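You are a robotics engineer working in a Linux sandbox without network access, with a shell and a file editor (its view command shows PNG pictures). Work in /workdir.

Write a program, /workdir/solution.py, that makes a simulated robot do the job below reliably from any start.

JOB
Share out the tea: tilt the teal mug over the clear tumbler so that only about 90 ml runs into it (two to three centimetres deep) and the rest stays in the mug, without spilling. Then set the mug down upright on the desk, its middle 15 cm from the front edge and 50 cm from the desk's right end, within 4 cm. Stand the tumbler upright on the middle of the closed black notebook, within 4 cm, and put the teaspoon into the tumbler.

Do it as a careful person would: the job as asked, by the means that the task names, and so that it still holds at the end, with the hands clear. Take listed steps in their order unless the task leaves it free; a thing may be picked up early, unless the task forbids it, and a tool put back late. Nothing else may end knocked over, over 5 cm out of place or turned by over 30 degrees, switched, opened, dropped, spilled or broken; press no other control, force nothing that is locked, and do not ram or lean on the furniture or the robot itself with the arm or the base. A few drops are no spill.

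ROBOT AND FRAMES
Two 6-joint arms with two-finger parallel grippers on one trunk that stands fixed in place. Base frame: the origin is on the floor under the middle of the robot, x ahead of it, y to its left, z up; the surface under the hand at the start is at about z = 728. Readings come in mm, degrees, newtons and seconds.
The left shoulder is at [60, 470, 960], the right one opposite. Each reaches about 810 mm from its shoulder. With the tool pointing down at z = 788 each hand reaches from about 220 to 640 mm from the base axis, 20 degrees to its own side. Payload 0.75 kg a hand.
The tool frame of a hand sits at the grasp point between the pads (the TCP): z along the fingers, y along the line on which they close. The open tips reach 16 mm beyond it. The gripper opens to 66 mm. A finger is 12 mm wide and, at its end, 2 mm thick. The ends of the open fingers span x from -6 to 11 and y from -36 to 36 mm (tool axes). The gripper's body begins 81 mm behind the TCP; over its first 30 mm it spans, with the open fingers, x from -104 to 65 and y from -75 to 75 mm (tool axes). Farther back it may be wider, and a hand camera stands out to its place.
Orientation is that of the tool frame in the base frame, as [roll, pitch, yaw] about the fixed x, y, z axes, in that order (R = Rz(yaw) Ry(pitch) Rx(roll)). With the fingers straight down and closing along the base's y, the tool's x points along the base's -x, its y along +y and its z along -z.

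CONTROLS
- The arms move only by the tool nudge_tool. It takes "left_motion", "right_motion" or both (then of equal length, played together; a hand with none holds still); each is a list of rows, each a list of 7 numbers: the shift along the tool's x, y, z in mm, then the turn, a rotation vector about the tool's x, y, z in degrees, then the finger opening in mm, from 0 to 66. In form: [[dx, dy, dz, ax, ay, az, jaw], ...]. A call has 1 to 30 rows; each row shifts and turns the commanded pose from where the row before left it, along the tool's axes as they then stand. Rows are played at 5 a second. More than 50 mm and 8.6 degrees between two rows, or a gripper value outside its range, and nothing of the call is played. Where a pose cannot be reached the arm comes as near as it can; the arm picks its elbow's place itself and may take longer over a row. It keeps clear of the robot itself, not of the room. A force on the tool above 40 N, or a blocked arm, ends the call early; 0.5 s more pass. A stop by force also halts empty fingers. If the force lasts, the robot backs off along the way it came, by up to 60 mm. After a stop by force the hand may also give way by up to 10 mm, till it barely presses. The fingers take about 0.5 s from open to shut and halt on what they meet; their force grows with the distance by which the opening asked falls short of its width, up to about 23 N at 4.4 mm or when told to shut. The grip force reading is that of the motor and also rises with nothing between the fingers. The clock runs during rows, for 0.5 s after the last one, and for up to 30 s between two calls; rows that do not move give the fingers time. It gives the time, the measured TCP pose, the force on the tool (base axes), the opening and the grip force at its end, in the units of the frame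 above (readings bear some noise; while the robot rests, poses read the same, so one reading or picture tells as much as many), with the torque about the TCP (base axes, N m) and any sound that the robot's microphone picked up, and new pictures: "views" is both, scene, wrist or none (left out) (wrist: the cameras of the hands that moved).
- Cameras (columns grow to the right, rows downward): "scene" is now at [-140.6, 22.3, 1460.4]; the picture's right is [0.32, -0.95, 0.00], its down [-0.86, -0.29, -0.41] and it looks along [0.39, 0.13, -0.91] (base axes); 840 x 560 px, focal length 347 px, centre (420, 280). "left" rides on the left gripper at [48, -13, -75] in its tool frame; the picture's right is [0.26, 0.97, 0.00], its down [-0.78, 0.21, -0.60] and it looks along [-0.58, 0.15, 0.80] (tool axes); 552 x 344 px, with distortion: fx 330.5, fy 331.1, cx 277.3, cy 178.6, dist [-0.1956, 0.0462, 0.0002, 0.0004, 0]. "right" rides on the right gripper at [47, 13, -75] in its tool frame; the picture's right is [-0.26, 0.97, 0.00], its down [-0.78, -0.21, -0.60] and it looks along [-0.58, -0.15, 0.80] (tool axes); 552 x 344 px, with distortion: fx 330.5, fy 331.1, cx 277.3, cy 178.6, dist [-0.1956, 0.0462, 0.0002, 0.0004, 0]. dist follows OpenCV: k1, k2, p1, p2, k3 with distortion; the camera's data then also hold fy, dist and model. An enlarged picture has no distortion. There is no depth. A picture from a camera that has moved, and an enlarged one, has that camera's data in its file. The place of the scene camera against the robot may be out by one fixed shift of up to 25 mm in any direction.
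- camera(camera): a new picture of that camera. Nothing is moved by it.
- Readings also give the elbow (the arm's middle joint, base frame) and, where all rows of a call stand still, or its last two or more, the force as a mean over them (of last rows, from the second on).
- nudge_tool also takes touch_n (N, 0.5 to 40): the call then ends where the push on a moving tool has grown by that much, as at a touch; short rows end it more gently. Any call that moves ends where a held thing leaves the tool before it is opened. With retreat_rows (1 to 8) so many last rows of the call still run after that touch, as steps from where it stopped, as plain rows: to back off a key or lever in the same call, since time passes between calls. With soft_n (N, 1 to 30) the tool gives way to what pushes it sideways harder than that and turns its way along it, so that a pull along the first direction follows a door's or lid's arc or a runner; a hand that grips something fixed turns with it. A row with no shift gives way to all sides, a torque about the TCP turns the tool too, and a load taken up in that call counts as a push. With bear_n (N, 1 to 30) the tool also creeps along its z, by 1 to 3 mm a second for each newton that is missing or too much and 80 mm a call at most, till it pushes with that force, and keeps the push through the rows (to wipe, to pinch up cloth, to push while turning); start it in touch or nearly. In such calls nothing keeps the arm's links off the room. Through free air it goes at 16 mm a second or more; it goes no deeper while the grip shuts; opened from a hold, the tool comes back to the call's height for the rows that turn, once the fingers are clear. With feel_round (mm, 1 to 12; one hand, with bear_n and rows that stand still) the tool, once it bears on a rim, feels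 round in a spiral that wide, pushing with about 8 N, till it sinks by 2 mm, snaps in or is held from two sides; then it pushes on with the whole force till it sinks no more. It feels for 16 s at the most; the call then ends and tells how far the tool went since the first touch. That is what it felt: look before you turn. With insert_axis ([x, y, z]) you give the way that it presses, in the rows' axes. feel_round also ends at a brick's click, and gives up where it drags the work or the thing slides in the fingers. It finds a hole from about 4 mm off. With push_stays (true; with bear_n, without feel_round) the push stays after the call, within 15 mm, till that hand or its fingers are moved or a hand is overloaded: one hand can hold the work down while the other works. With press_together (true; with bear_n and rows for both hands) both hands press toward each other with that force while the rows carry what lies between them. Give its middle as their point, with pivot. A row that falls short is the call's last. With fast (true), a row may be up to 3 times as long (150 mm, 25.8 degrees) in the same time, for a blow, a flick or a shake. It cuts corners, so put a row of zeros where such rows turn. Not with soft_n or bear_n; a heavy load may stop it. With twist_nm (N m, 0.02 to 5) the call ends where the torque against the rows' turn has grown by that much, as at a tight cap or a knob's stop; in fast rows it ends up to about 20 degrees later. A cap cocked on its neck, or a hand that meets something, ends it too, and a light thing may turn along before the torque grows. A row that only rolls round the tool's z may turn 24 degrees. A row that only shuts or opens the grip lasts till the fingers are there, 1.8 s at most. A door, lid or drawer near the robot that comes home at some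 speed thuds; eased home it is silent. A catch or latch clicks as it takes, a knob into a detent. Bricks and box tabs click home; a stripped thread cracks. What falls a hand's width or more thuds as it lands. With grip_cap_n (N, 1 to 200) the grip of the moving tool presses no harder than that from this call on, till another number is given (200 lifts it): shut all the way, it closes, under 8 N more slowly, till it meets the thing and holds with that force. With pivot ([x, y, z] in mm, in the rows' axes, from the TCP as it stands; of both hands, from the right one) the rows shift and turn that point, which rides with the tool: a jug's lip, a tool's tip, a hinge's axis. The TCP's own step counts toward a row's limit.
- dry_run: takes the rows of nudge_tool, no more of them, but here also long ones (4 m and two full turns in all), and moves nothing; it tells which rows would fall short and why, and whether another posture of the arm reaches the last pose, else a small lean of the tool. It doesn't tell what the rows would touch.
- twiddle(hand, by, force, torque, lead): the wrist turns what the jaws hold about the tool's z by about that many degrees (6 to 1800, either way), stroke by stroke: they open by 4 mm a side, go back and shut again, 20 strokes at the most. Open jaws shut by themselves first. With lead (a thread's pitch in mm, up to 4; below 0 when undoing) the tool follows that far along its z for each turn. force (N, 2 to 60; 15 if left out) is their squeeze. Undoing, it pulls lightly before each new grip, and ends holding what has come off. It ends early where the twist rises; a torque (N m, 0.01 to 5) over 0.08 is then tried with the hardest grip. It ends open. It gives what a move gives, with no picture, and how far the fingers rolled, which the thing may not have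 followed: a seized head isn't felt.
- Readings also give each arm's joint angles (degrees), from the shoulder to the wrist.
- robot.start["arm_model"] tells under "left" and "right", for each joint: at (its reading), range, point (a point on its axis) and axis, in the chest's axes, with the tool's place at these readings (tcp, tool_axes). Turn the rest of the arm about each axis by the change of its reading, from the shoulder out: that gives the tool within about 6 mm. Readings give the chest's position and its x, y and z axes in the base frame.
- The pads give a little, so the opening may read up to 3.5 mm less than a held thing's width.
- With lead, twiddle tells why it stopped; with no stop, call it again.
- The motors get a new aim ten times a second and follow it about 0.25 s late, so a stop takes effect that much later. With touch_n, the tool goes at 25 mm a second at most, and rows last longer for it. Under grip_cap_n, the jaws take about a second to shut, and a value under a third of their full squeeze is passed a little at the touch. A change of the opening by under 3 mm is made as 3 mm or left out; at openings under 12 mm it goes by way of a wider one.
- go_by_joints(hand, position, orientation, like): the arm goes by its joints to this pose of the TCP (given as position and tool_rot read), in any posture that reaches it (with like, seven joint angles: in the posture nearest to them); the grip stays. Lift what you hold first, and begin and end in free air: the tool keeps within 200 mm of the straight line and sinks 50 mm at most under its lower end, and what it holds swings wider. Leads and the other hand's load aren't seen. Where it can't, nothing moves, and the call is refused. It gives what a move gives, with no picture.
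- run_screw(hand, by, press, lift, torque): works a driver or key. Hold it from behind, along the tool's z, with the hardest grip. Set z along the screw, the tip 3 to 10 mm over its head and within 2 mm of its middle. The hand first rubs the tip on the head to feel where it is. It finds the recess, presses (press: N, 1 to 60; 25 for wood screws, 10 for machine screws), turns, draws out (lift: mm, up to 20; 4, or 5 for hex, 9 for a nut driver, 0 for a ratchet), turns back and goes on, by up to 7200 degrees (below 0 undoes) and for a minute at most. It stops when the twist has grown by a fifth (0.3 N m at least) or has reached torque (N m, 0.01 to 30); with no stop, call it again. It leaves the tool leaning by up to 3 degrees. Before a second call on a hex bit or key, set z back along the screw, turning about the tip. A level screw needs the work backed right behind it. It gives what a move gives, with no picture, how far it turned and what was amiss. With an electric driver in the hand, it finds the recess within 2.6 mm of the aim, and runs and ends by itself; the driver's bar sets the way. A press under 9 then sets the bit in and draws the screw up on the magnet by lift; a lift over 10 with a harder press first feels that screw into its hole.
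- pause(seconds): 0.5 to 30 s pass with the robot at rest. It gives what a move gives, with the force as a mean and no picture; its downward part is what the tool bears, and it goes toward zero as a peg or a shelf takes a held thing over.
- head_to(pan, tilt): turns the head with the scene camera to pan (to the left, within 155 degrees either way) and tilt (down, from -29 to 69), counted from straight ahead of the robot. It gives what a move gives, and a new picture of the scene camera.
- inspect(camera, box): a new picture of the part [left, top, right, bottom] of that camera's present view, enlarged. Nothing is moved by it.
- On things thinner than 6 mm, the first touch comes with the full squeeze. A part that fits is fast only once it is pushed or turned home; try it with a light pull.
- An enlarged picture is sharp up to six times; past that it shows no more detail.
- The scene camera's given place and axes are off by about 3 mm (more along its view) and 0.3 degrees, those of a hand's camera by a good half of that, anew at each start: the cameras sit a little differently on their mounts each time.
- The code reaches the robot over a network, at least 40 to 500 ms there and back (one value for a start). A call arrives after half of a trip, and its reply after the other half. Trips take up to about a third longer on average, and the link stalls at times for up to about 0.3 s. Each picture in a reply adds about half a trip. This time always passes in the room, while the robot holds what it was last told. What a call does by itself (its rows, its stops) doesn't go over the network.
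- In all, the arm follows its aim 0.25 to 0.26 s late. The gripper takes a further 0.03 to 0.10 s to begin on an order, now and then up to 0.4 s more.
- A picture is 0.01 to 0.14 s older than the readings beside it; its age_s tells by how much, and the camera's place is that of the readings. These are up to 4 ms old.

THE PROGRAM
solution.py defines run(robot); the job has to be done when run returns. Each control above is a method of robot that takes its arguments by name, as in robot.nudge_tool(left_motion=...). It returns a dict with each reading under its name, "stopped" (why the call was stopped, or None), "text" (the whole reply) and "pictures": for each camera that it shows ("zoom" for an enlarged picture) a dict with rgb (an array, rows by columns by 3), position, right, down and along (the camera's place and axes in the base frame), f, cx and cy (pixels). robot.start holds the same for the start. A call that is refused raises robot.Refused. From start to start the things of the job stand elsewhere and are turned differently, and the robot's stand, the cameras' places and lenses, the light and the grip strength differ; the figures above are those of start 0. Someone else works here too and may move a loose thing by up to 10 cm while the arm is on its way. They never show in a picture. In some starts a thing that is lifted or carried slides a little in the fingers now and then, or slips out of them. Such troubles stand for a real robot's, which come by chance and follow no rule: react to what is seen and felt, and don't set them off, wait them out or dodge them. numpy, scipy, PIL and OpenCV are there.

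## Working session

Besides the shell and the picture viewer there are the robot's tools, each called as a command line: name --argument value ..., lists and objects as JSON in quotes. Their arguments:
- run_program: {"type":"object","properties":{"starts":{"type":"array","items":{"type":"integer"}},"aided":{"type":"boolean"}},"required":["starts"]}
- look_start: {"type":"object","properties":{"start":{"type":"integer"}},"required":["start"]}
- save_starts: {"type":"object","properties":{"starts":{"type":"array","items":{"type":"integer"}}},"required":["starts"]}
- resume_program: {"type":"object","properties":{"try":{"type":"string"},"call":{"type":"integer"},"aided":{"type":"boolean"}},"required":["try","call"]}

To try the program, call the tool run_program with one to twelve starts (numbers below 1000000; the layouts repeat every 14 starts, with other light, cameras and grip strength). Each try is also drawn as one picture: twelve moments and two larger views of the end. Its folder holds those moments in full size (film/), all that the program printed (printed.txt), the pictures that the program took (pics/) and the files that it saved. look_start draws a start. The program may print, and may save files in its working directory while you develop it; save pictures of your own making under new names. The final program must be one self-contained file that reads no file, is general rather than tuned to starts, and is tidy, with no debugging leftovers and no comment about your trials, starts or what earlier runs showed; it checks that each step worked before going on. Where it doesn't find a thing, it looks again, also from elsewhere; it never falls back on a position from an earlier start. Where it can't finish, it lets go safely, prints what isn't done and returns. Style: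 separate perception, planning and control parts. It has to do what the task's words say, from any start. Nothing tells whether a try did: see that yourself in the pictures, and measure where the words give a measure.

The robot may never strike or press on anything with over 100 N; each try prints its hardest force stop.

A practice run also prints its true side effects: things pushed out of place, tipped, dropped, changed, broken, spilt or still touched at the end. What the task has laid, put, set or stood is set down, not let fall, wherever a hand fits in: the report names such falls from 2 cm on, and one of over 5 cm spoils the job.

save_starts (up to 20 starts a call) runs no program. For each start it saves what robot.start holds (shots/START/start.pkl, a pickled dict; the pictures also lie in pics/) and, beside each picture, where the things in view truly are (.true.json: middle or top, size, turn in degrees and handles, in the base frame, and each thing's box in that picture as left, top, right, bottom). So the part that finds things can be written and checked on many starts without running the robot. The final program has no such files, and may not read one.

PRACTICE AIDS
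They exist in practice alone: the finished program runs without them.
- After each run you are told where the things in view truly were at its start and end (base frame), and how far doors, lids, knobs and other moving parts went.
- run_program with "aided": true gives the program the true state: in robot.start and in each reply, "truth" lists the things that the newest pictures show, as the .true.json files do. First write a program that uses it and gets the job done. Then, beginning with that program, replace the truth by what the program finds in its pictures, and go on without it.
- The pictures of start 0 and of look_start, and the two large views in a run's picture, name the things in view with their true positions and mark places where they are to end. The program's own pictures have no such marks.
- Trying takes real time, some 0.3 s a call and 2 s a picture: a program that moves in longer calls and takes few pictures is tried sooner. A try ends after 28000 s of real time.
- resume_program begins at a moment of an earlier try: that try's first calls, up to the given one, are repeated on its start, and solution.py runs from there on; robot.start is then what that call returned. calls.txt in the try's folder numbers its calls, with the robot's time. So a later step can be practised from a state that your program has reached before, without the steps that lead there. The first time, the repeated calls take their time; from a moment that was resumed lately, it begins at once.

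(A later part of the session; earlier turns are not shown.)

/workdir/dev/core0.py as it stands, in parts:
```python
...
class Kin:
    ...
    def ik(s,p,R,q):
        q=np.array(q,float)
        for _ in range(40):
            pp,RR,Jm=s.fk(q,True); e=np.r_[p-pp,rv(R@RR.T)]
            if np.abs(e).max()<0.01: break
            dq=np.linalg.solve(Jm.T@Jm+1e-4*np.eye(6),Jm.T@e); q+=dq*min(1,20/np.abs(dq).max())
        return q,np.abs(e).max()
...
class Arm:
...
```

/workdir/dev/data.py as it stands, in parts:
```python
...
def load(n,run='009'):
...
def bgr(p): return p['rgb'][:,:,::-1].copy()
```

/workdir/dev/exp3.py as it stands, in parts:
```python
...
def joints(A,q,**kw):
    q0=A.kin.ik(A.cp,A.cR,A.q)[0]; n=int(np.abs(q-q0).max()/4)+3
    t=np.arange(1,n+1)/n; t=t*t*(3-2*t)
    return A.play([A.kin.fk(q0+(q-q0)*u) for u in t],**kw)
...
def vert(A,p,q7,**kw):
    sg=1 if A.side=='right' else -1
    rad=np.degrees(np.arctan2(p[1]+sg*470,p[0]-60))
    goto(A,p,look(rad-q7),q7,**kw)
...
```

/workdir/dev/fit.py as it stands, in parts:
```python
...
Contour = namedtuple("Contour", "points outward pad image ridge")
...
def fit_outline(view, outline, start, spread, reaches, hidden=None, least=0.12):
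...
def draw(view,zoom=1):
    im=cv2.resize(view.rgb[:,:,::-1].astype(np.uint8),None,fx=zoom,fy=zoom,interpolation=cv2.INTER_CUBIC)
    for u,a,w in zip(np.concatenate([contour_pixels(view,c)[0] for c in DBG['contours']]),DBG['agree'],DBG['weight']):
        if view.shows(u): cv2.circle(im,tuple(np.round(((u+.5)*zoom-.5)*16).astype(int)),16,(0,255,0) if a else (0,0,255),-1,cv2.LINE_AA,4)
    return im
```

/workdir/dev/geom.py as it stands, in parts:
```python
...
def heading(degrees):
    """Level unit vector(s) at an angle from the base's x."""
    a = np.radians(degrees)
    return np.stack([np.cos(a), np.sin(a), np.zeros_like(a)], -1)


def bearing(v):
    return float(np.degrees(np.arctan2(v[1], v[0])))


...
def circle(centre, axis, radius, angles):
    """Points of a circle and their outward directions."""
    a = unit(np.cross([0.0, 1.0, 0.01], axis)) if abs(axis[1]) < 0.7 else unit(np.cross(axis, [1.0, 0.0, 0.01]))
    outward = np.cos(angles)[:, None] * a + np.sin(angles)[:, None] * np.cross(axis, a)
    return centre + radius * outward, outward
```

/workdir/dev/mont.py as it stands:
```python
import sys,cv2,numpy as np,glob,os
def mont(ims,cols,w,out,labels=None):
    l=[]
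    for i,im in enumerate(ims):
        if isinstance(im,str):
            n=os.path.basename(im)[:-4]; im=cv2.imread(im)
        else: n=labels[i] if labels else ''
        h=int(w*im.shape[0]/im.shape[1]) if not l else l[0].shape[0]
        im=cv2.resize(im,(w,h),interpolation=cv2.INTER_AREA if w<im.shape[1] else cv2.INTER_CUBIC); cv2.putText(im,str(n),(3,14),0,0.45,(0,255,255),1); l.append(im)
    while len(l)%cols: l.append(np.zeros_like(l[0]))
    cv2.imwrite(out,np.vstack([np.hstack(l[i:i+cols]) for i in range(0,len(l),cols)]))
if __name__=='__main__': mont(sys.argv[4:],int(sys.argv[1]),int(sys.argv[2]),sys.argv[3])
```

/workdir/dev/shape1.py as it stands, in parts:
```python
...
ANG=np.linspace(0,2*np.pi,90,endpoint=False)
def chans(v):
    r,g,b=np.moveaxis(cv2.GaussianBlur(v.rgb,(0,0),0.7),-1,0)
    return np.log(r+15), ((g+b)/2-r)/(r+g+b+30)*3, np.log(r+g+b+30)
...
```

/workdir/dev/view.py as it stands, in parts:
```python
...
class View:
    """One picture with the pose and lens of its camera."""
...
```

```bash
cd /workdir; cat dev/core0.py dev/shape1.py dev/level0.py dev/data.py
```

```text
import numpy as np, pickle
from scipy.spatial.transform import Rotation as Rot
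def unit(v):
    v=np.asarray(v,float); return v/np.linalg.norm(v)
def rot(axis,deg): return Rot.from_rotvec(unit(axis)*np.radians(deg)).as_matrix()
def rv(R): return Rot.from_matrix(R).as_rotvec(degrees=True)
def rpy(a): return Rot.from_euler('xyz',a,degrees=True).as_matrix()
def hd(deg): return np.array([np.cos(np.radians(deg)),np.sin(np.radians(deg)),0.])
UP=np.array([0,0,1.])
def down(ydeg):
    y=hd(ydeg); z=-UP
    return np.stack([np.cross(y,z),y,z],1)
def proj(p,X):
    d=np.asarray(X,float)-p['position']
    z=d@p['along']; x=(d@p['right'])/z; y=(d@p['down'])/z
    if 'dist' in p:
        k=p['dist']; r2=x*x+y*y; s=1+k[0]*r2+k[1]*r2*r2
        x,y=x*s,y*s
    return np.stack([p['cx']+p['f']*x,p['cy']+p.get('fy',p['f'])*y],-1)
J=[0,1,3,4,5,6]
class Kin:
    def __init__(s,start,side):
        m=start['arm_model'][side]; c=np.array(start['chest position'])
        s.at=np.array(m['at'])[J]; s.rng=np.array(m['range'])[J]
        s.pt=np.array(m['point'])[J]+c; s.ax=np.array([unit(a) for a in np.array(m['axis'])[J]])
        s.p0=np.array(m['tcp'])+c; s.R0=Rot.from_matrix(np.array(m['tool_axes']).T).as_matrix()
    def fk(s,q,jac=False):
        R=np.eye(3); t=np.zeros(3); A=[];P=[]
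        Rs=Rot.from_rotvec(s.ax*np.radians(q-s.at)[:,None]).as_matrix()
        for i in range(6):
            A.append(R@s.ax[i]); P.append(R@s.pt[i]+t)
            t=t+R@(s.pt[i]-Rs[i]@s.pt[i]); R=R@Rs[i]
        p=R@s.p0+t; R=R@s.R0
        if not jac: return p,R
        A=np.array(A);P=np.array(P)
        return p,R,np.vstack([np.cross(A,p-P).T*np.pi/180,A.T])
    def ik(s,p,R,q):
        q=np.array(q,float)
        for _ in range(40):
            pp,RR,Jm=s.fk(q,True); e=np.r_[p-pp,rv(R@RR.T)]
            if np.abs(e).max()<0.01: break
            dq=np.linalg.solve(Jm.T@Jm+1e-4*np.eye(6),Jm.T@e); q+=dq*min(1,20/np.abs(dq).max())
        return q,np.abs(e).max()
LOG=[]
class Arm:
    def __init__(s,robot,side):
        s.robot=robot; s.side=side; s.kin=Kin(robot.start,side); s.take(robot.start)
        s.cp,s.cR=s.p.copy(),s.R.copy(); s.jaw=66
    def take(s,r):
        s.r=r; k=s.side
        s.p=np.array(r[k+'_position']); s.R=rpy(r[k+'_tool_rot']); s.q=np.array(r[k+'_joint angles'])[J]
        s.F=np.array(r[k+'_force']); s.w=r[k+'_width']
    def play(s,poses,jaw=None,views=None,**kw):
        if jaw is not None: s.jaw=jaw
        for k in range(0,len(poses),30):
            rows=[]
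            for p,R in poses[k:k+30]:
                rows.append([*map(float,s.cR.T@(p-s.cp)),*map(float,rv(s.cR.T@R)),float(s.jaw)]); s.cp,s.cR=p.copy(),R.copy()
            a=dict(kw)
            if views and k+30>=len(poses): a['views']=views
            r=s.robot.nudge_tool(**{s.side+'_motion':rows},**a); s.take(r)
            LOG.append(dict(side=s.side,cp=s.cp.copy(),cR=s.cR.copy(),qc=s.kin.ik(s.cp,s.cR,s.q)[0],r={a:b for a,b in r.items() if a!='truth'},truth=r.get('truth')))
            if r['stopped']:
                print('STOP',r['stopped']); s.cp,s.cR=s.p.copy(),s.R.copy(); break
        return r
    def line(s,p,R=None,step=25,turn=6,**kw):
        p=np.asarray(p,float); R=s.cR if R is None else R
        w=rv(R@s.cR.T); n=int(max(2,np.ceil(1.5*np.linalg.norm(p-s.cp)/step),np.ceil(1.5*np.linalg.norm(w)/turn)))
        t=np.arange(1,n+1)/n; t=t*t*(3-2*t)
        return s.play([(s.cp+(p-s.cp)*u,Rot.from_rotvec(w*u,degrees=True).as_matrix()@s.cR) for u in t],**kw)
    def hold(s,n=2,**kw): return s.play([(s.cp,s.cR)]*n,**kw)
    def show(s,tag=''):
        np.set_printoptions(precision=1,suppress=True,linewidth=200)
        print(tag,'t',s.r['clock'],'p',s.p,'dp',s.p-s.cp,'dR',rv(s.R@s.cR.T),'F',s.F,'w',s.w,'g',s.r[s.side+'_grasp_force'],'q',s.q)
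def zoom(robot,sc,X,w=70):
    u=proj(sc,X); r=robot.inspect(camera='scene',box=[int(u[0]-w),int(u[1]-w*2/3),int(u[0]+w),int(u[1]+w*2/3)])
    LOG.append(dict(side='zoom',r={a:b for a,b in r.items() if a!='truth'},truth=r.get('truth')))
    return r
def tr(r,name):
    for t in r['truth']:
        if t['name']==name: return t
from fit import *
from data import load,mont
np.set_printoptions(precision=2,suppress=True,linewidth=200)
ANG=np.linspace(0,2*np.pi,90,endpoint=False)
def chans(v):
    r,g,b=np.moveaxis(cv2.GaussianBlur(v.rgb,(0,0),0.7),-1,0)
    return np.log(r+15), ((g+b)/2-r)/(r+g+b+30)*3, np.log(r+g+b+30)
def mug_outline(v,c,a,ch,Rl=36.8,Rw=38.5,rho=6,H=95,dl=0.3):
    red,teal,_=ch
    P,o=circle(c-dl*a,a,Rl,ANG); out=[Contour(P,o,0,red,0)]
    e=v.position-c; e=e-(e@a)*a; d=np.linalg.norm(e); e/=d; s=np.cross(a,e); k=Rw/d
    for sg in(-1,1):
        n=k*e+sg*np.sqrt(1-k*k)*s
        out.append(Contour(c+Rw*n-np.linspace(8,H-10,25)[:,None]*a,np.tile(n,(25,1)),0,teal,0))
    t=np.linspace(-1,1,40)*np.arccos(k)
    if (v.position-c+H*a)@a<0: t=np.pi+np.linspace(-1,1,40)*np.arccos(-k)
    o=np.cos(t)[:,None]*e+np.sin(t)[:,None]*s
    out.append(Contour(c-(H-rho)*a+(Rw-rho)*o,o-a,rho,teal,0))
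    return out
if __name__=='__main__':
  ims=[]
  for n in (3,4,5,7,8,9):
    P,D=load(n); T=D['T']
    v=View(P['mug']); ch=chans(v); m=T['mug']; c=at_height(np.array(m['centre'])-19*heading(m['yaw']),823)
    # coarse: teal centroid
    yy,xx=np.nonzero(ch[1]>0.3); c0=at_height(v.on_plane([xx.mean(),yy.mean()],760),823)
    x,q,_=fit_outline(v,lambda p:mug_outline(v,c0+p[:3],UP,ch),[0,0,0],[20,20,20],[20,12,8,4,2,2])
    x,q,_=fit_outline(v,lambda p:mug_outline(v,c0+p[:3],UP,ch,Rl=p[3],Rw=p[4],rho=p[5]),[*x,36.8,38.5,6],[20,20,20,2,2,3],[2,2,2])
    ims.append(draw(v)[100:460,240:600]); s1=c-(c0+x[:3])
    v=View(P['tumbler'],s1); ch=chans(v); t=at_height(T['tumbler']['centre'],818.7)
    y,q2,_=fit_outline(v,lambda p:[Contour(*circle(t+[p[0],p[1],0],UP,p[2],ANG),0,ch[2],2.0)],[0,0,38],[20,20,2],[8,4,2,2])
    ims.append(draw(v)[100:460,240:600])
    from plat1 import edges
    print(n,s1,x[3:],round(q,2),y,round(q2,2),np.array(edges(View(P['wide'],s1))))
  mont(ims[:8],4,400,'/tmp/a.png')
from shape1 import *
import pickle,json,glob
np.set_printoptions(precision=1,suppress=True,linewidth=200)
ims=[]
for n in (3,4,5,7,8,9):
    P,D=load(n); T=D['T']; m=T['mug']; c=at_height(np.array(m['centre'])-19*heading(m['yaw']),823)
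    v=View(P['mug']); ch=chans(v)
    yy,xx=np.nonzero(ch[1]>0.3); c0=at_height(v.on_plane([xx.mean(),yy.mean()],760),823)
    x,q,_=fit_outline(v,lambda p:mug_outline(v,c0+p[:3],UP,ch,37.6,38.1,8),[0,0,0],[20,20,20],[20,12,8,4,2,2]); c0=c0+x
    e=bearing(c0-v.position); A=np.radians(e+np.linspace(-35,35,30)); o=heading(np.degrees(A))
    def ol(p): return [Contour(c0-p[0]*UP+p[1]*o,o,0,-ch[2],0)]
    x,q,_=fit_outline(v,ol,[48,34.5],[20,.01],[15,4,2,2]); s=f'{n} scene {x} {q:.2f}'
    v=View(P['mug_back']); ch=chans(v)
    def ol(p):
        a=unit([p[3]/57.3,p[4]/57.3,1]); P_,o=circle(c+p[:3],a,38.0,ANG); return [Contour(P_,o,0,ch[0],0)]
    best=max((fit_outline(v,ol,[dx,dy,0,0,0],[20,20,10,3,3],[8,4,2,2]) for dx in(-16,-8,0,8,16) for dy in(-16,-8,0,8,16)),key=lambda r:r[1])
    c1=c+best[0][:3]
    def ol2(p):
        P_,o=circle(c1-x[0]*UP+[p[0],p[1],0],UP,p[2],ANG); return [Contour(P_,o,0,-v.rgb.sum(-1)/200,0)]
    y,q,_=fit_outline(v,ol2,[0,0,33],[5,5,3],[5,3,2,2]); print(s,'wrist',y,round(q,2))
def pic(f):
    p=json.load(open(f[:-4]+'.json')); p['rgb']=cv2.imread(f)[:,:,::-1]; return p
for f in ['../runs/007_start0/pics/021_zoom.png','../runs/007_start0/pics/023_zoom.png','../runs/007_start0/pics/036_zoom.png','../runs/008_start0/pics/025_zoom.png','../runs/005_start0/pics/027_zoom.png']:
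    try: v=View(pic(f),[3,0,0])
    except Exception as e: print(e); continue
    ch=chans(v); out=heading(95 if '005' not in f else 55); th=np.radians(55)
    a0=UP*np.cos(th)-out*np.sin(th); side=np.cross(UP,out); d=np.cross(side,a0); d*=-np.sign(d[2])
    c0=np.array([289,-140,860])-38*d+(0 if '005' not in f else np.array([0,27,-25]))
    def pose(p): return c0+p[:3], turn(side*p[3]+d*p[4])@a0
    x,q,u=fit_outline(v,lambda p:mug_outline(v,*pose(p),ch,37.6,38.1,8),np.zeros(5),[20,20,20,10,10],[15,12,8,4,2,2])
    c,a=pose(x); print(f[-22:],c+38*unit(-UP+a*a[2])-[289,-140,820],np.degrees(np.arccos(a[2])).round(1),round(bearing(-a)),round(q,2)); ims.append(draw(v)[:420,130:650])
mont(ims,4,400,'/tmp/a.png')
from core0 import *
import cv2
from mont import mont
def load(n,run='009'):
    D=pickle.load(open(f'/workdir/runs/{run}_start{n}/log.pkl','rb')); P={}; k=0
    names=['mug_back','mug_near','tum_far','tum_near','sp_far','sp_near']
    for e in D['log']:
        pics=e['r'].get('pictures',{})
        if not pics: continue
        p=list(pics.values())[0]
        if e['side']=='shot': P[e['tag']]=p
        else:
            p['tool_p']=np.array(e['r'][e['side']+'_position']); p['tool_R']=rpy(e['r'][e['side']+'_tool_rot']); p['q']=np.array(e['r'][e['side']+'_joint angles'])[J]
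            P[names[k]]=p; k+=1
    return P,D
def bgr(p): return p['rgb'][:,:,::-1].copy()
```

```bash
cd /workdir; cat dev/exp2.py dev/exp3.py; cat dev/plat1.py
```

```text
from core0 import *
def setup(robot,oa=95):
    s=robot.start
    R=Arm(robot,'right'); L=Arm(robot,'left')
    mug=tr(s,'mug'); tum=np.array(tr(s,'tumbler')['centre']); tum[2]=820
    c=np.array(mug['centre'])-19*hd(mug['yaw']); c[2]=823
    L.line([330,330,1020])
    sc=robot.head_to(pan=-15,tilt=57)['pictures']['scene']
    out=hd(oa)
    g=mug['yaw']+65
    G=c+37*hd(g)+[-10,-8,0]
    R.line(G+[0,0,130],down(g))
    R.line(G+[0,0,-16],step=20,jaw=36,views='wrist');R.show('in')
    R.hold(3,jaw=0,views='wrist');R.show('grip')
    R.line(R.cp+[0,0,140],step=15)
    z=unit([0.1,-0.77,-0.64]); x=unit(np.cross(np.cross(z,-UP),z)); RL=np.stack([x,np.cross(z,x),z],1)
    lip=np.array([0,-75,-12.])
    R0=down(oa); ax=np.cross(UP,-out)
    def pose(th,back,h):
        Rr=rot(ax,th)@R0; return tum+out*back+UP*h-Rr@lip,Rr
    R.line(*pose(0,45,135),step=15,turn=4)
    R.play([pose(46*u,45-30*u,135-70*u) for u in np.linspace(0,1,20)[1:]])
    off=np.zeros(3)
    for k in range(3):
        t=tr(zoom(robot,sc,tum,90),'mug')
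        l=truelip(t,out); print('lip',l-tum,t['tilt'])
        if k==2: break
        off+=tum+out*2+UP*45-l
        p,Rr=pose(46,15,65); R.line(p+off,Rr,step=5)
    pickle.dump(dict(cp=R.cp,cR=R.cR,sc=sc,tum=tum,out=out,G=G,g=g,lipw=R.cp+R.cR@lip,lip=lip,start={k:robot.start[k] for k in('arm_model','chest position')}),open('/workdir/dev/state2.pkl','wb'))
def truelip(t,out):
    c=np.array(t['centre']); h=np.array(t['handles'][0])-c; th=np.radians(t['tilt'])
    a=UP*np.cos(th)-out*np.sin(th); h=unit(h-(h@a)*a)
    d=unit(-UP+a*a[2])
    return c-19*h+47.5*a+38*d
def pour(robot,plan):
    S=pickle.load(open('/workdir/dev/state2.pkl','rb'))
    st=dict(robot.start); st.update(S['start'])
    class P: start=st; nudge_tool=staticmethod(robot.nudge_tool)
    R=Arm(P,'right'); R.cp,R.cR=S['cp'],S['cR']; R.jaw=0
    out=S['out']; ax=np.cross(UP,-out); R1=R.cR.copy(); tum=S['tum']
    def pose(th):
        Rr=rot(ax,th-46)@R1; return S['lipw']-UP*min(14,0.6*(th-46))-Rr@S['lip'],Rr
    for seq in plan:
        r=R.play([pose(t) for t in seq])
        z=zoom(robot,S['sc'],tum+[0,20,-20])
        t=tr(z,'mug'); print(seq[-1],r['clock'],t['tilt'],np.round(truelip(t,out)-tum),np.round(R.p-R.cp))
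    R.play([pose(t) for t in np.linspace(plan[-1][-1],46,5)[1:]])
    R.hold(10)
    zoom(robot,S['sc'],tum+[20,0,-40])
def pour2(robot,plan,fwd=0,drop=0):
    S=pickle.load(open('/workdir/dev/state2.pkl','rb'))
    st=dict(robot.start); st.update(S['start'])
    class P: start=st; nudge_tool=staticmethod(robot.nudge_tool)
    R=Arm(P,'right'); R.cp,R.cR=S['cp'],S['cR']; R.jaw=0
    out=S['out']; ax=np.cross(UP,-out); R1=R.cR.copy(); tum=S['tum']
    def pose(th):
        Rr=rot(ax,th-46)@R1; u=min(1,(th-46)/8)
        return S['lipw']-UP*(th-46)*drop-out*fwd*u-Rr@S['lip'],Rr
    for seq in plan:
        r=R.play([pose(t) for t in seq])
        z=zoom(robot,S['sc'],tum+[0,20,-20])
        t=tr(z,'mug'); print(seq[-1],r['clock'],t['tilt'],np.round(truelip(t,out)-tum),np.round(R.p-R.cp))
    R.play([pose(t) for t in np.linspace(plan[-1][-1],46,5)[1:]])
    R.hold(10)
    zoom(robot,S['sc'],tum+[0,20,-40])
def pour3(robot,plan,fwd=0,drop=1.0):
    S=pickle.load(open('/workdir/dev/state2.pkl','rb'))
    st=dict(robot.start); st.update(S['start'])
    class P: start=st; nudge_tool=staticmethod(robot.nudge_tool)
    R=Arm(P,'right'); R.cp,R.cR=S['cp'],S['cR']; R.jaw=0
    out=S['out']; ax=np.cross(UP,-out); R1=R.cR.copy(); tum=S['tum']
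    def pose(th,o=0):
        Rr=rot(ax,th-46)@R1; u=min(1,(th-46)/8)
        return S['lipw']+o-UP*min(26,th-46)*drop-out*fwd*u-Rr@S['lip'],Rr
    for seq in plan:
        r=R.play([pose(t) for t in seq])
        z=zoom(robot,S['sc'],tum+[0,20,-20])
        t=tr(z,'mug'); print(seq[-1],r['clock'],t['tilt'],np.round(truelip(t,out)-tum),np.round(R.p-R.cp))
    if plan: R.play([pose(t) for t in np.linspace(plan[-1][-1],46,6)[1:]])
    o=np.array([110,-170,20])
    R.line(R.cp+[0,0,70]); R.line(*pose(46,o+[0,0,50])); R.hold(10)
    zoom(robot,S['sc'],tum+[0,20,-40])
    R.play([pose(t,o) for t in range(46,110,4)]); R.hold(25); print(tr(zoom(robot,S['sc'],tum+o),'mug')['tilt'])
from core0 import *
def look(dirdeg):
    "tool down, camera looking toward dirdeg"
    return down(dirdeg+90)
def shot(robot,cam,tag,box=None):
    r=robot.inspect(camera=cam,box=box) if box else robot.camera(camera=cam)
    LOG.append(dict(side='shot',tag=tag,r={a:b for a,b in r.items() if a!='truth'})); return r
def joints(A,q,**kw):
    q0=A.kin.ik(A.cp,A.cR,A.q)[0]; n=int(np.abs(q-q0).max()/4)+3
    t=np.arange(1,n+1)/n; t=t*t*(3-2*t)
    return A.play([A.kin.fk(q0+(q-q0)*u) for u in t],**kw)
def goto(A,p,R,q7,**kw):
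    sg=1 if A.side=='right' else -1
    q1=sg*np.degrees(np.arctan2(p[1]+sg*470,p[0]-60))
    q,e=A.kin.ik(np.array(p,float),R,[q1,15,90,0,75,q7]); print(np.round(q),end=' ')
    joints(A,q,**kw); LOG[-1]['tag']='w'
def vert(A,p,q7,**kw):
    sg=1 if A.side=='right' else -1
    rad=np.degrees(np.arctan2(p[1]+sg*470,p[0]-60))
    goto(A,p,look(rad-q7),q7,**kw)
def run(robot):
    s=robot.start
    R=Arm(robot,'right'); L=Arm(robot,'left')
    T={n:tr(s,n) for n in('mug','tumbler','notebook','teaspoon','desk front')}
    mug=T['mug']; c=np.array(mug['centre'])-19*hd(mug['yaw']); c[2]=823
    tum=np.array(T['tumbler']['centre']); tum[2]=820; sp=np.array(T['teaspoon']['centre']); nb=np.array(T['notebook']['centre'])
    vert(L,[290,420,1050],0); vert(R,[290,-400,1050],0)
    r=robot.head_to(pan=0,tilt=62); sc=r['pictures']['scene']; LOG.append(dict(side='shot',tag='wide',r=r))
    def z(X,w,tag):
        u=proj(sc,X); u=np.clip(u,[w,w*2/3],[840-w,560-w*2/3])
        shot(robot,'scene',tag,[int(u[0]-w),int(u[1]-w*2/3),int(u[0]+w),int(u[1]+w*2/3)])
    k=sc['f']/350
    z([400,-170,740],int(140*k),'right3'); z([400,220,740],int(140*k),'left3')
    z(c-[0,0,40],70,'mug'); z(tum-[0,0,40],70,'tumbler'); z(sp,70,'spoon'); z(nb,70,'notebook')
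    r=robot.head_to(pan=-45,tilt=50); LOG.append(dict(side='shot',tag='rightwide',r=r))
    vert(R,c+[10,-10,170],-130,views='wrist')
    vert(R,c+[0,0,110],20,views='wrist')
    shot(robot,'right','rz',[160,0,400,150])
    vert(R,np.r_[tum[:2]-45*unit(tum[:2]-[60,-470]),950],80,views='wrist')
    vert(R,np.r_[tum[:2]-38*unit(tum[:2]-[60,-470]),875],90,views='wrist')
    vert(R,[290,-400,1050],0)
    vert(L,np.r_[sp[:2]-30*unit(sp[:2]-[60,470]),900],0,views='wrist')
    vert(L,np.r_[sp[:2]-20*unit(sp[:2]-[60,470]),810],40,views='wrist')
    pickle.dump(dict(log=LOG,T=T,start={k:v for k,v in s.items()}),open('log.pkl','wb'))
from view import *
import pickle,json,io,contextlib
with contextlib.redirect_stdout(io.StringIO()):
    from plat0 import edges
def truecam(p,T):
    C=[];B=[]
    for t in T:
        if 'box' in t and t.get('tilt')==0 and min(t['box'])>1 and t['box'][2]<838:
            s=np.array(t['size'])/2; a=t['yaw']
            C.append([np.array(t['centre'])+i*s[0]*heading(a)+j*s[1]*heading(a+90)+k*s[2]*UP for i in(-1,1) for j in(-1,1) for k in(-1,1)]); B.append(t['box'])
    C=np.array(C);B=np.array(B)
    def f(x):
        u=View(p,x[:3],x[3:]).project(C)+0.5
        return np.r_[(np.c_[u.min(1),u.max(1)]-B).ravel()/0.4,x[:3]/20,x[3:]/0.2]
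    r=least_squares(f,np.zeros(6),loss='soft_l1'); return r.x,np.abs(r.fun[:-6]).mean()*.4
if __name__=='__main__':
  A=[]
  for i in list(range(17))+[23,28,37,51,1009]:
    s=pickle.load(open(f'../shots/{i}/start.pkl','rb')); p=s['pictures']['scene']
    x,e=truecam(p,json.load(open(f'../shots/{i}/pics/000_scene.true.json'))['things'])
    A.append(edges(View(p,x[:3],x[3:])))
    if i<10: print(i,x,round(e,2),np.array(A[-1]))
  A=np.array(A); print(np.nanmean(A,0),np.nanstd(A,0))
```

View /workdir/start0/pics/000_scene.png

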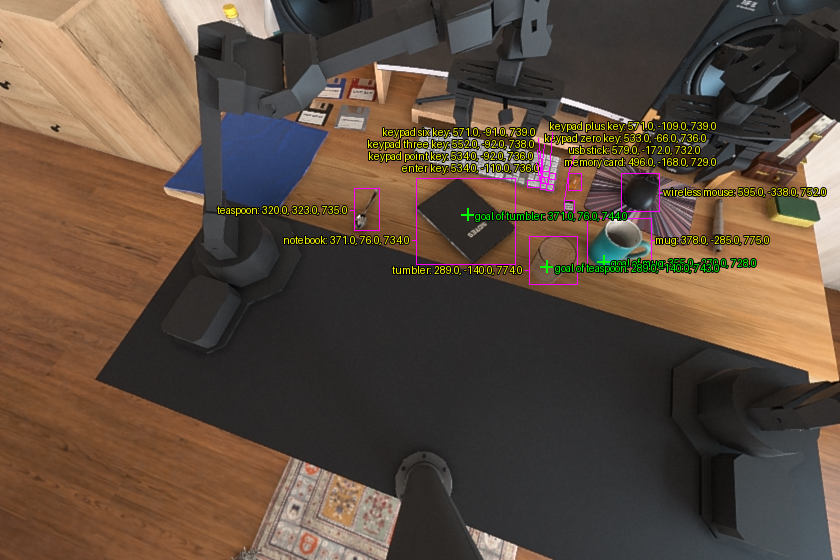

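```bash
cd /workdir/dev; cat mont.py plat0.py; python -c "
from data import *
ims=[bgr(load(n)[0]['wide']) for n in (3,7,8,9)]
mont(ims,2,840,'/tmp/a.png')
"
```

```text
import sys,cv2,numpy as np,glob,os
def mont(ims,cols,w,out,labels=None):
    l=[]
    for i,im in enumerate(ims):
        if isinstance(im,str):
            n=os.path.basename(im)[:-4]; im=cv2.imread(im)
        else: n=labels[i] if labels else ''
        h=int(w*im.shape[0]/im.shape[1]) if not l else l[0].shape[0]
        im=cv2.resize(im,(w,h),interpolation=cv2.INTER_AREA if w<im.shape[1] else cv2.INTER_CUBIC); cv2.putText(im,str(n),(3,14),0,0.45,(0,255,255),1); l.append(im)
    while len(l)%cols: l.append(np.zeros_like(l[0]))
    cv2.imwrite(out,np.vstack([np.hstack(l[i:i+cols]) for i in range(0,len(l),cols)]))
if __name__=='__main__': mont(sys.argv[4:],int(sys.argv[1]),int(sys.argv[2]),sys.argv[3])
from view import *
import pickle,json
from data import load
def edges(v):
    lum=np.log(v.rgb.max(-1)+10)
    out=[]
    for a,b,n in (([165,-560,833],[165,560,833],[1,0,0]),([-180,600,833],[150,600,833],[0,1,0]),([-180,-600,833],[150,-600,833],[0,-1,0]),([-230,-560,833],[-230,560,833],[-1,0,0])):
        P=np.linspace(a,b,80); t=np.arange(-50,50.1,0.5); X=P[:,None]+t[None,:,None]*np.array(n)
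        u=v.project(X); ok=v.shows(u).all(1)
        if ok.sum()<15: out.append(np.nan); continue
        s=sample(lum,u)[ok]; g=s[:,6:]-s[:,:-6]; k=g.argmax(1); pos=t[k+3][g.max(1)>0.4]
        out.append(np.median(pos)+np.dot(a,n))
    return out
np.set_printoptions(precision=1,suppress=True,linewidth=200)
A=[]
for i in list(range(17))+[23,28,37,51,1009]:
    s=pickle.load(open(f'../shots/{i}/start.pkl','rb')); A.append(edges(View(s['pictures']['scene'])))
A=np.array(A); print(A.T); print(np.nanmean(A,0),np.nanstd(A,0))
for n in (3,4,5,7,8,9): print(n,np.array(edges(View(load(n)[0]['wide']))))
```

View /tmp/a.png

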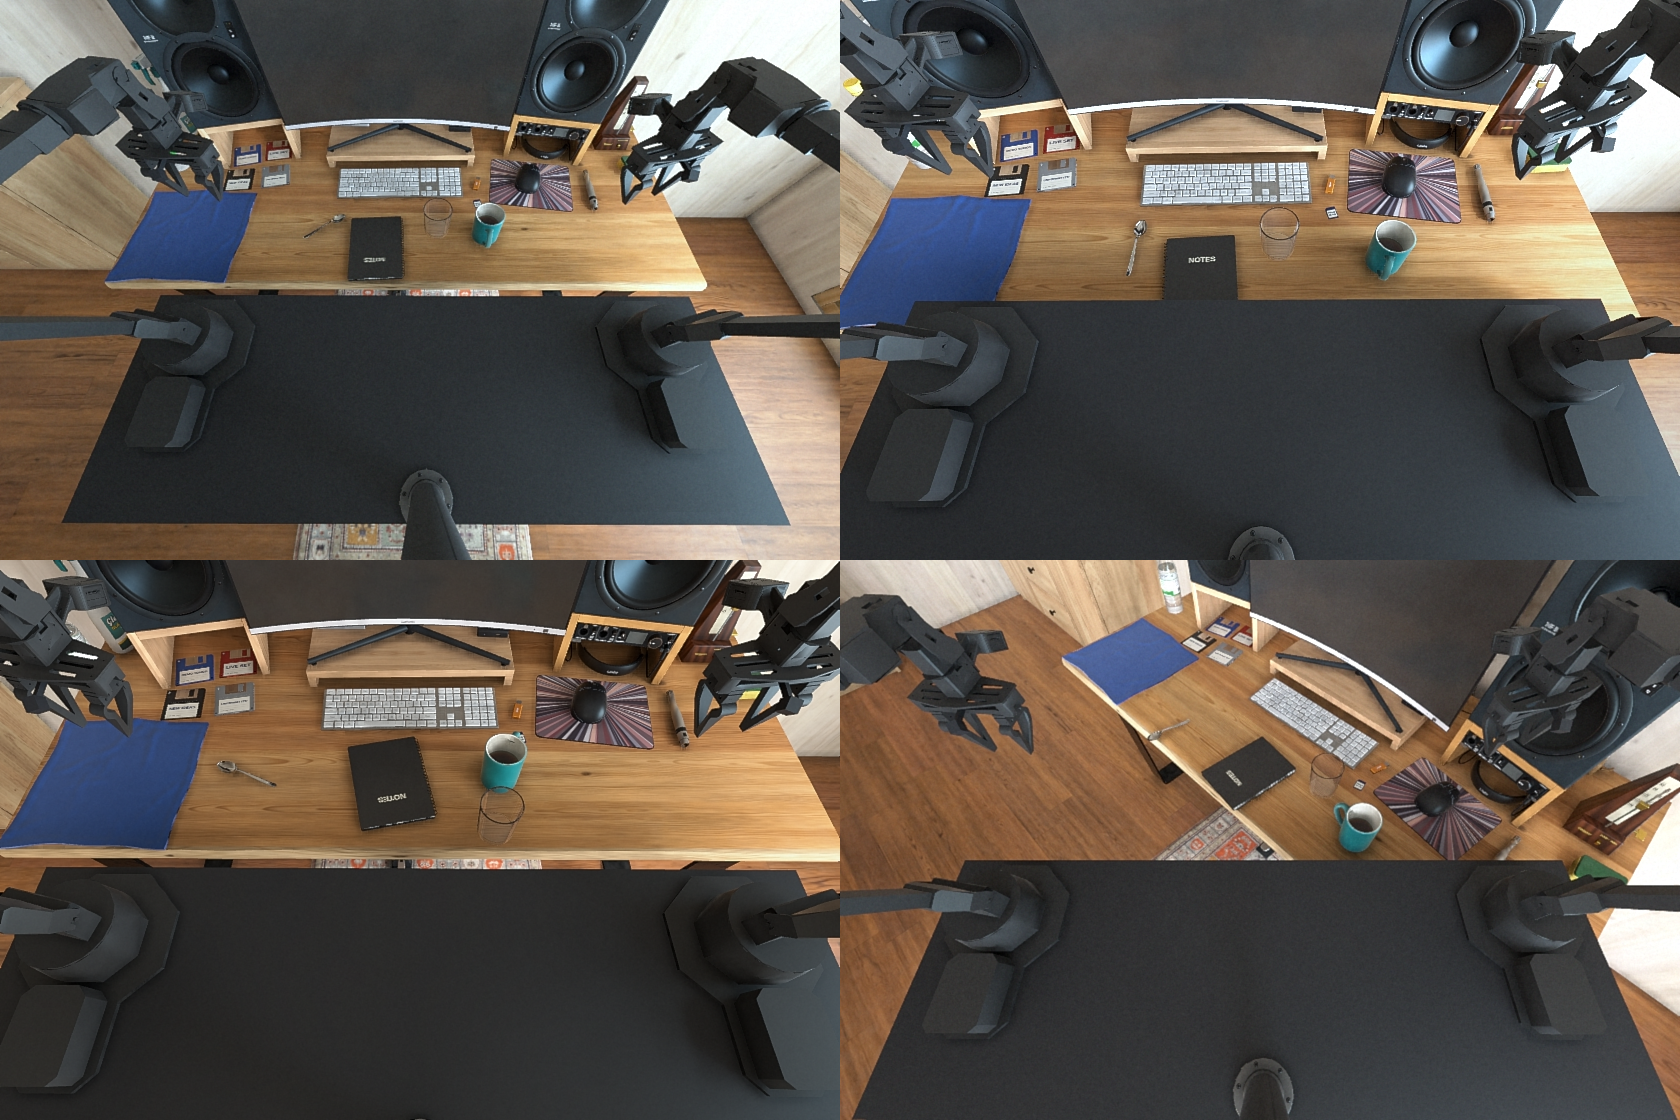

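```bash
cd /workdir; cat runs/011_start0/calls.txt | tail -22 | cut -c1-150; cat runs/011_start0/printed.txt; ls runs/011_start0/pics | grep png; python dev/mont.py 2 840 /tmp/a.png $(ls runs/011_start0/pics/*zoom.png | tail -4)
```

```text
5 17.0 s nudge_tool
6 20.5 s nudge_tool
7 27.4 s nudge_tool
8 31.5 s nudge_tool
9 35.9 s nudge_tool
10 36.0 s inspect
11 38.2 s nudge_tool
12 38.3 s inspect
13 39.5 s nudge_tool
14 39.7 s inspect
15 41.2 s nudge_tool
16 41.4 s inspect
17 44.4 s nudge_tool
18 44.5 s inspect
19 46.5 s nudge_tool
20 48.1 s nudge_tool
21 51.4 s nudge_tool
22 54.1 s nudge_tool
23 54.2 s inspect
24 58.2 s nudge_tool
25 63.9 s nudge_tool
26 64.0 s inspect
54 41.2 51 [-1. -1. 38.] [ -0.  -0. -14.]
72 44.4 69 [-7.  3. 34.] [0. 2. 2.]
103
021_zoom.png
023_zoom.png
025_zoom.png
032_zoom.png
037_zoom.png
```

View /tmp/a.png

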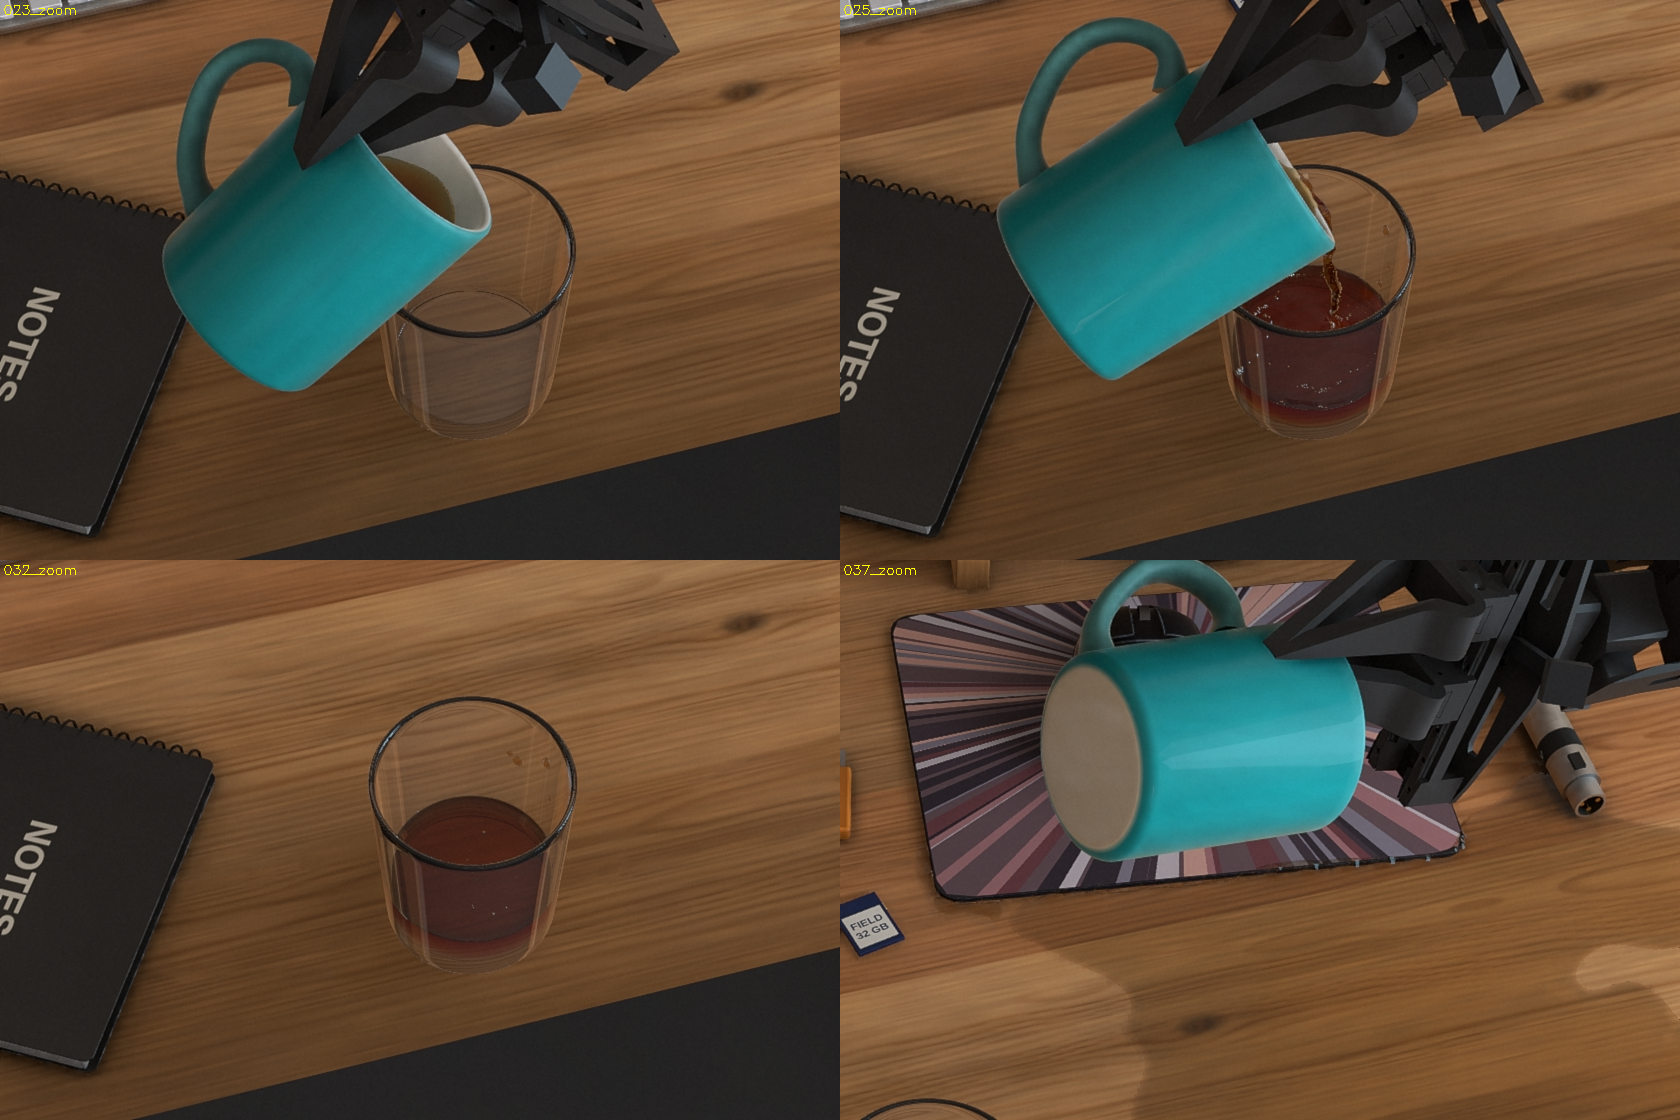

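```bash
cd /workdir/dev; cat > level1.py <<'E'
from shape1 import *
import json,pickle
def pic(f):
    p=json.load(open(f[:-4]+'.json')); p['rgb']=cv2.imread(f)[:,:,::-1]; return p
ims=[]
for f,kind in (('../runs/011_start0/pics/032_zoom.png','tea'),('../runs/011_start0/pics/023_zoom.png','floor')):
    v=View(pic(f)); ch=chans(v); t=np.array([289,-140,818.7])
    y,q2,_=fit_outline(v,lambda p:[Contour(*circle(t+p,UP,38.3,ANG),0,ch[2],2.0)],[0,0,0],[20,20,10],[8,4,2,2]); t=t+y; print(y,q2)
    e=bearing(t-v.position); o=heading(e+np.linspace(-60,60,40))
    if kind=='tea':
        x,q,_=fit_outline(v,lambda p:[Contour(t-p[0]*UP+p[1]*o,o,0,-ch[2],0)],[60,33],[20,5],[15,4,2,2]); print('tea',818.7-728-x[0],x[1],q)
    else:
        x,q,_=fit_outline(v,lambda p:[Contour(t-p[0]*UP+p[1]*o,o,0,ch[2]*4,1.0)],[80,31],[20,5],[4,2,2]); print('floor',818.7-728-x[0],x[1],q)
    im=draw(v,2)[240:920,640:1260]; ims.append(im)
mont(ims,2,620,'/tmp/a.png')
Z=pickle.load(open('../runs/004_start0/zooms.pkl','rb')); print(type(Z),len(Z), Z.keys() if isinstance(Z,dict) else '')
E
python level1.py
```

```text
[-3.38  1.66  2.06] 0.9
tea 30.0595036535725 33.204489355943394 1.0
[-2.2   1.42  0.57] 0.5777777777777777
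floor 7.921325562017529 33.53339571175136 0.775
<class 'dict'> 5 dict_keys(['mug', 'tumbler', 'spoon', 'nb', 'hand'])
```

View /tmp/a.png

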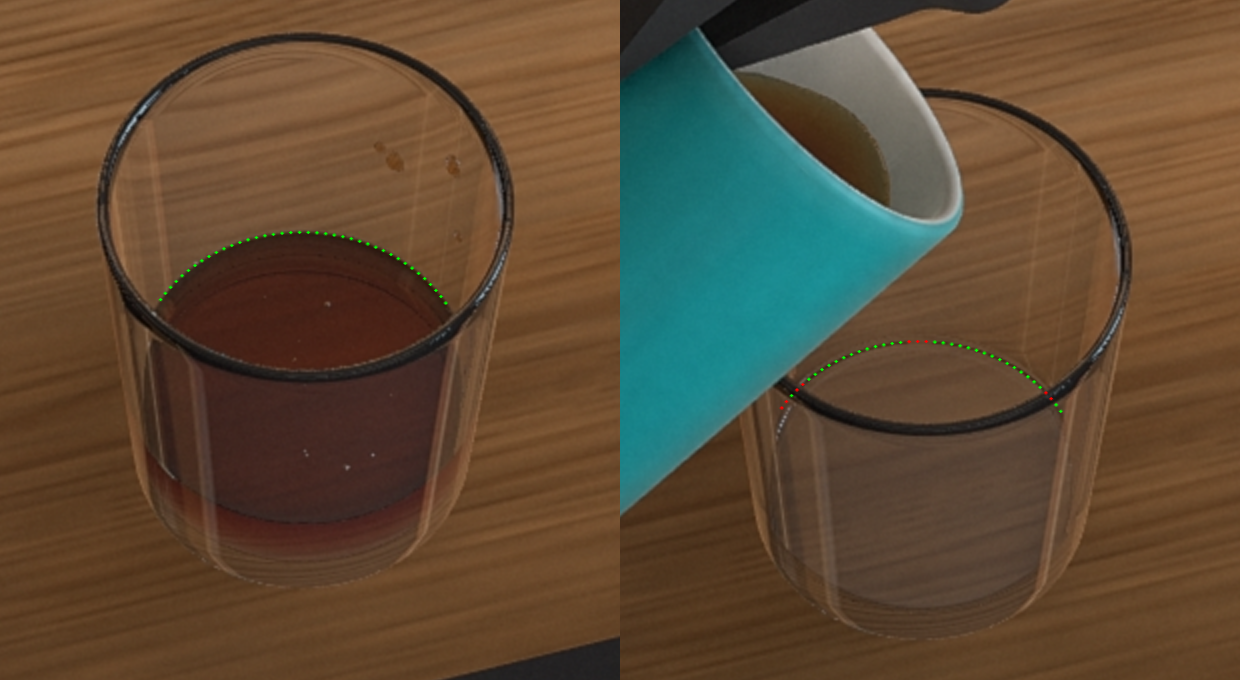

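```bash
cd /workdir
cat > dev/exp4.py <<'E'
from exp3 import *
def run(robot):
    out=[]
    for side,sg in(('right',-1),('left',1)):
        A=Arm(robot,side)
        for P,q7 in(([400,sg*150,900],40),([300,sg*330,850],-30)):
            vert(A,P,q7); q0=A.kin.ik(A.cp,A.cR,A.q)[0]
            for d in(4,0,-0.5,-1,-4,-2,0,0.5,0,-0.5,-1,-1.5,-2,-2.5):
                s=np.array([1,-1,-1,1,1,1])
                joints(A,q0+d*s); out.append((side,d,q0+d*s,A.q.copy(),A.F.copy()))
        vert(A,[290,sg*420,1050],0)
    pickle.dump(out,open('fr.pkl','wb'))
E
cat > solution.py <<'E'
import sys
sys.path.insert(0,'/workdir/dev')
from exp4 import run
E
```

```text
(no output)
```

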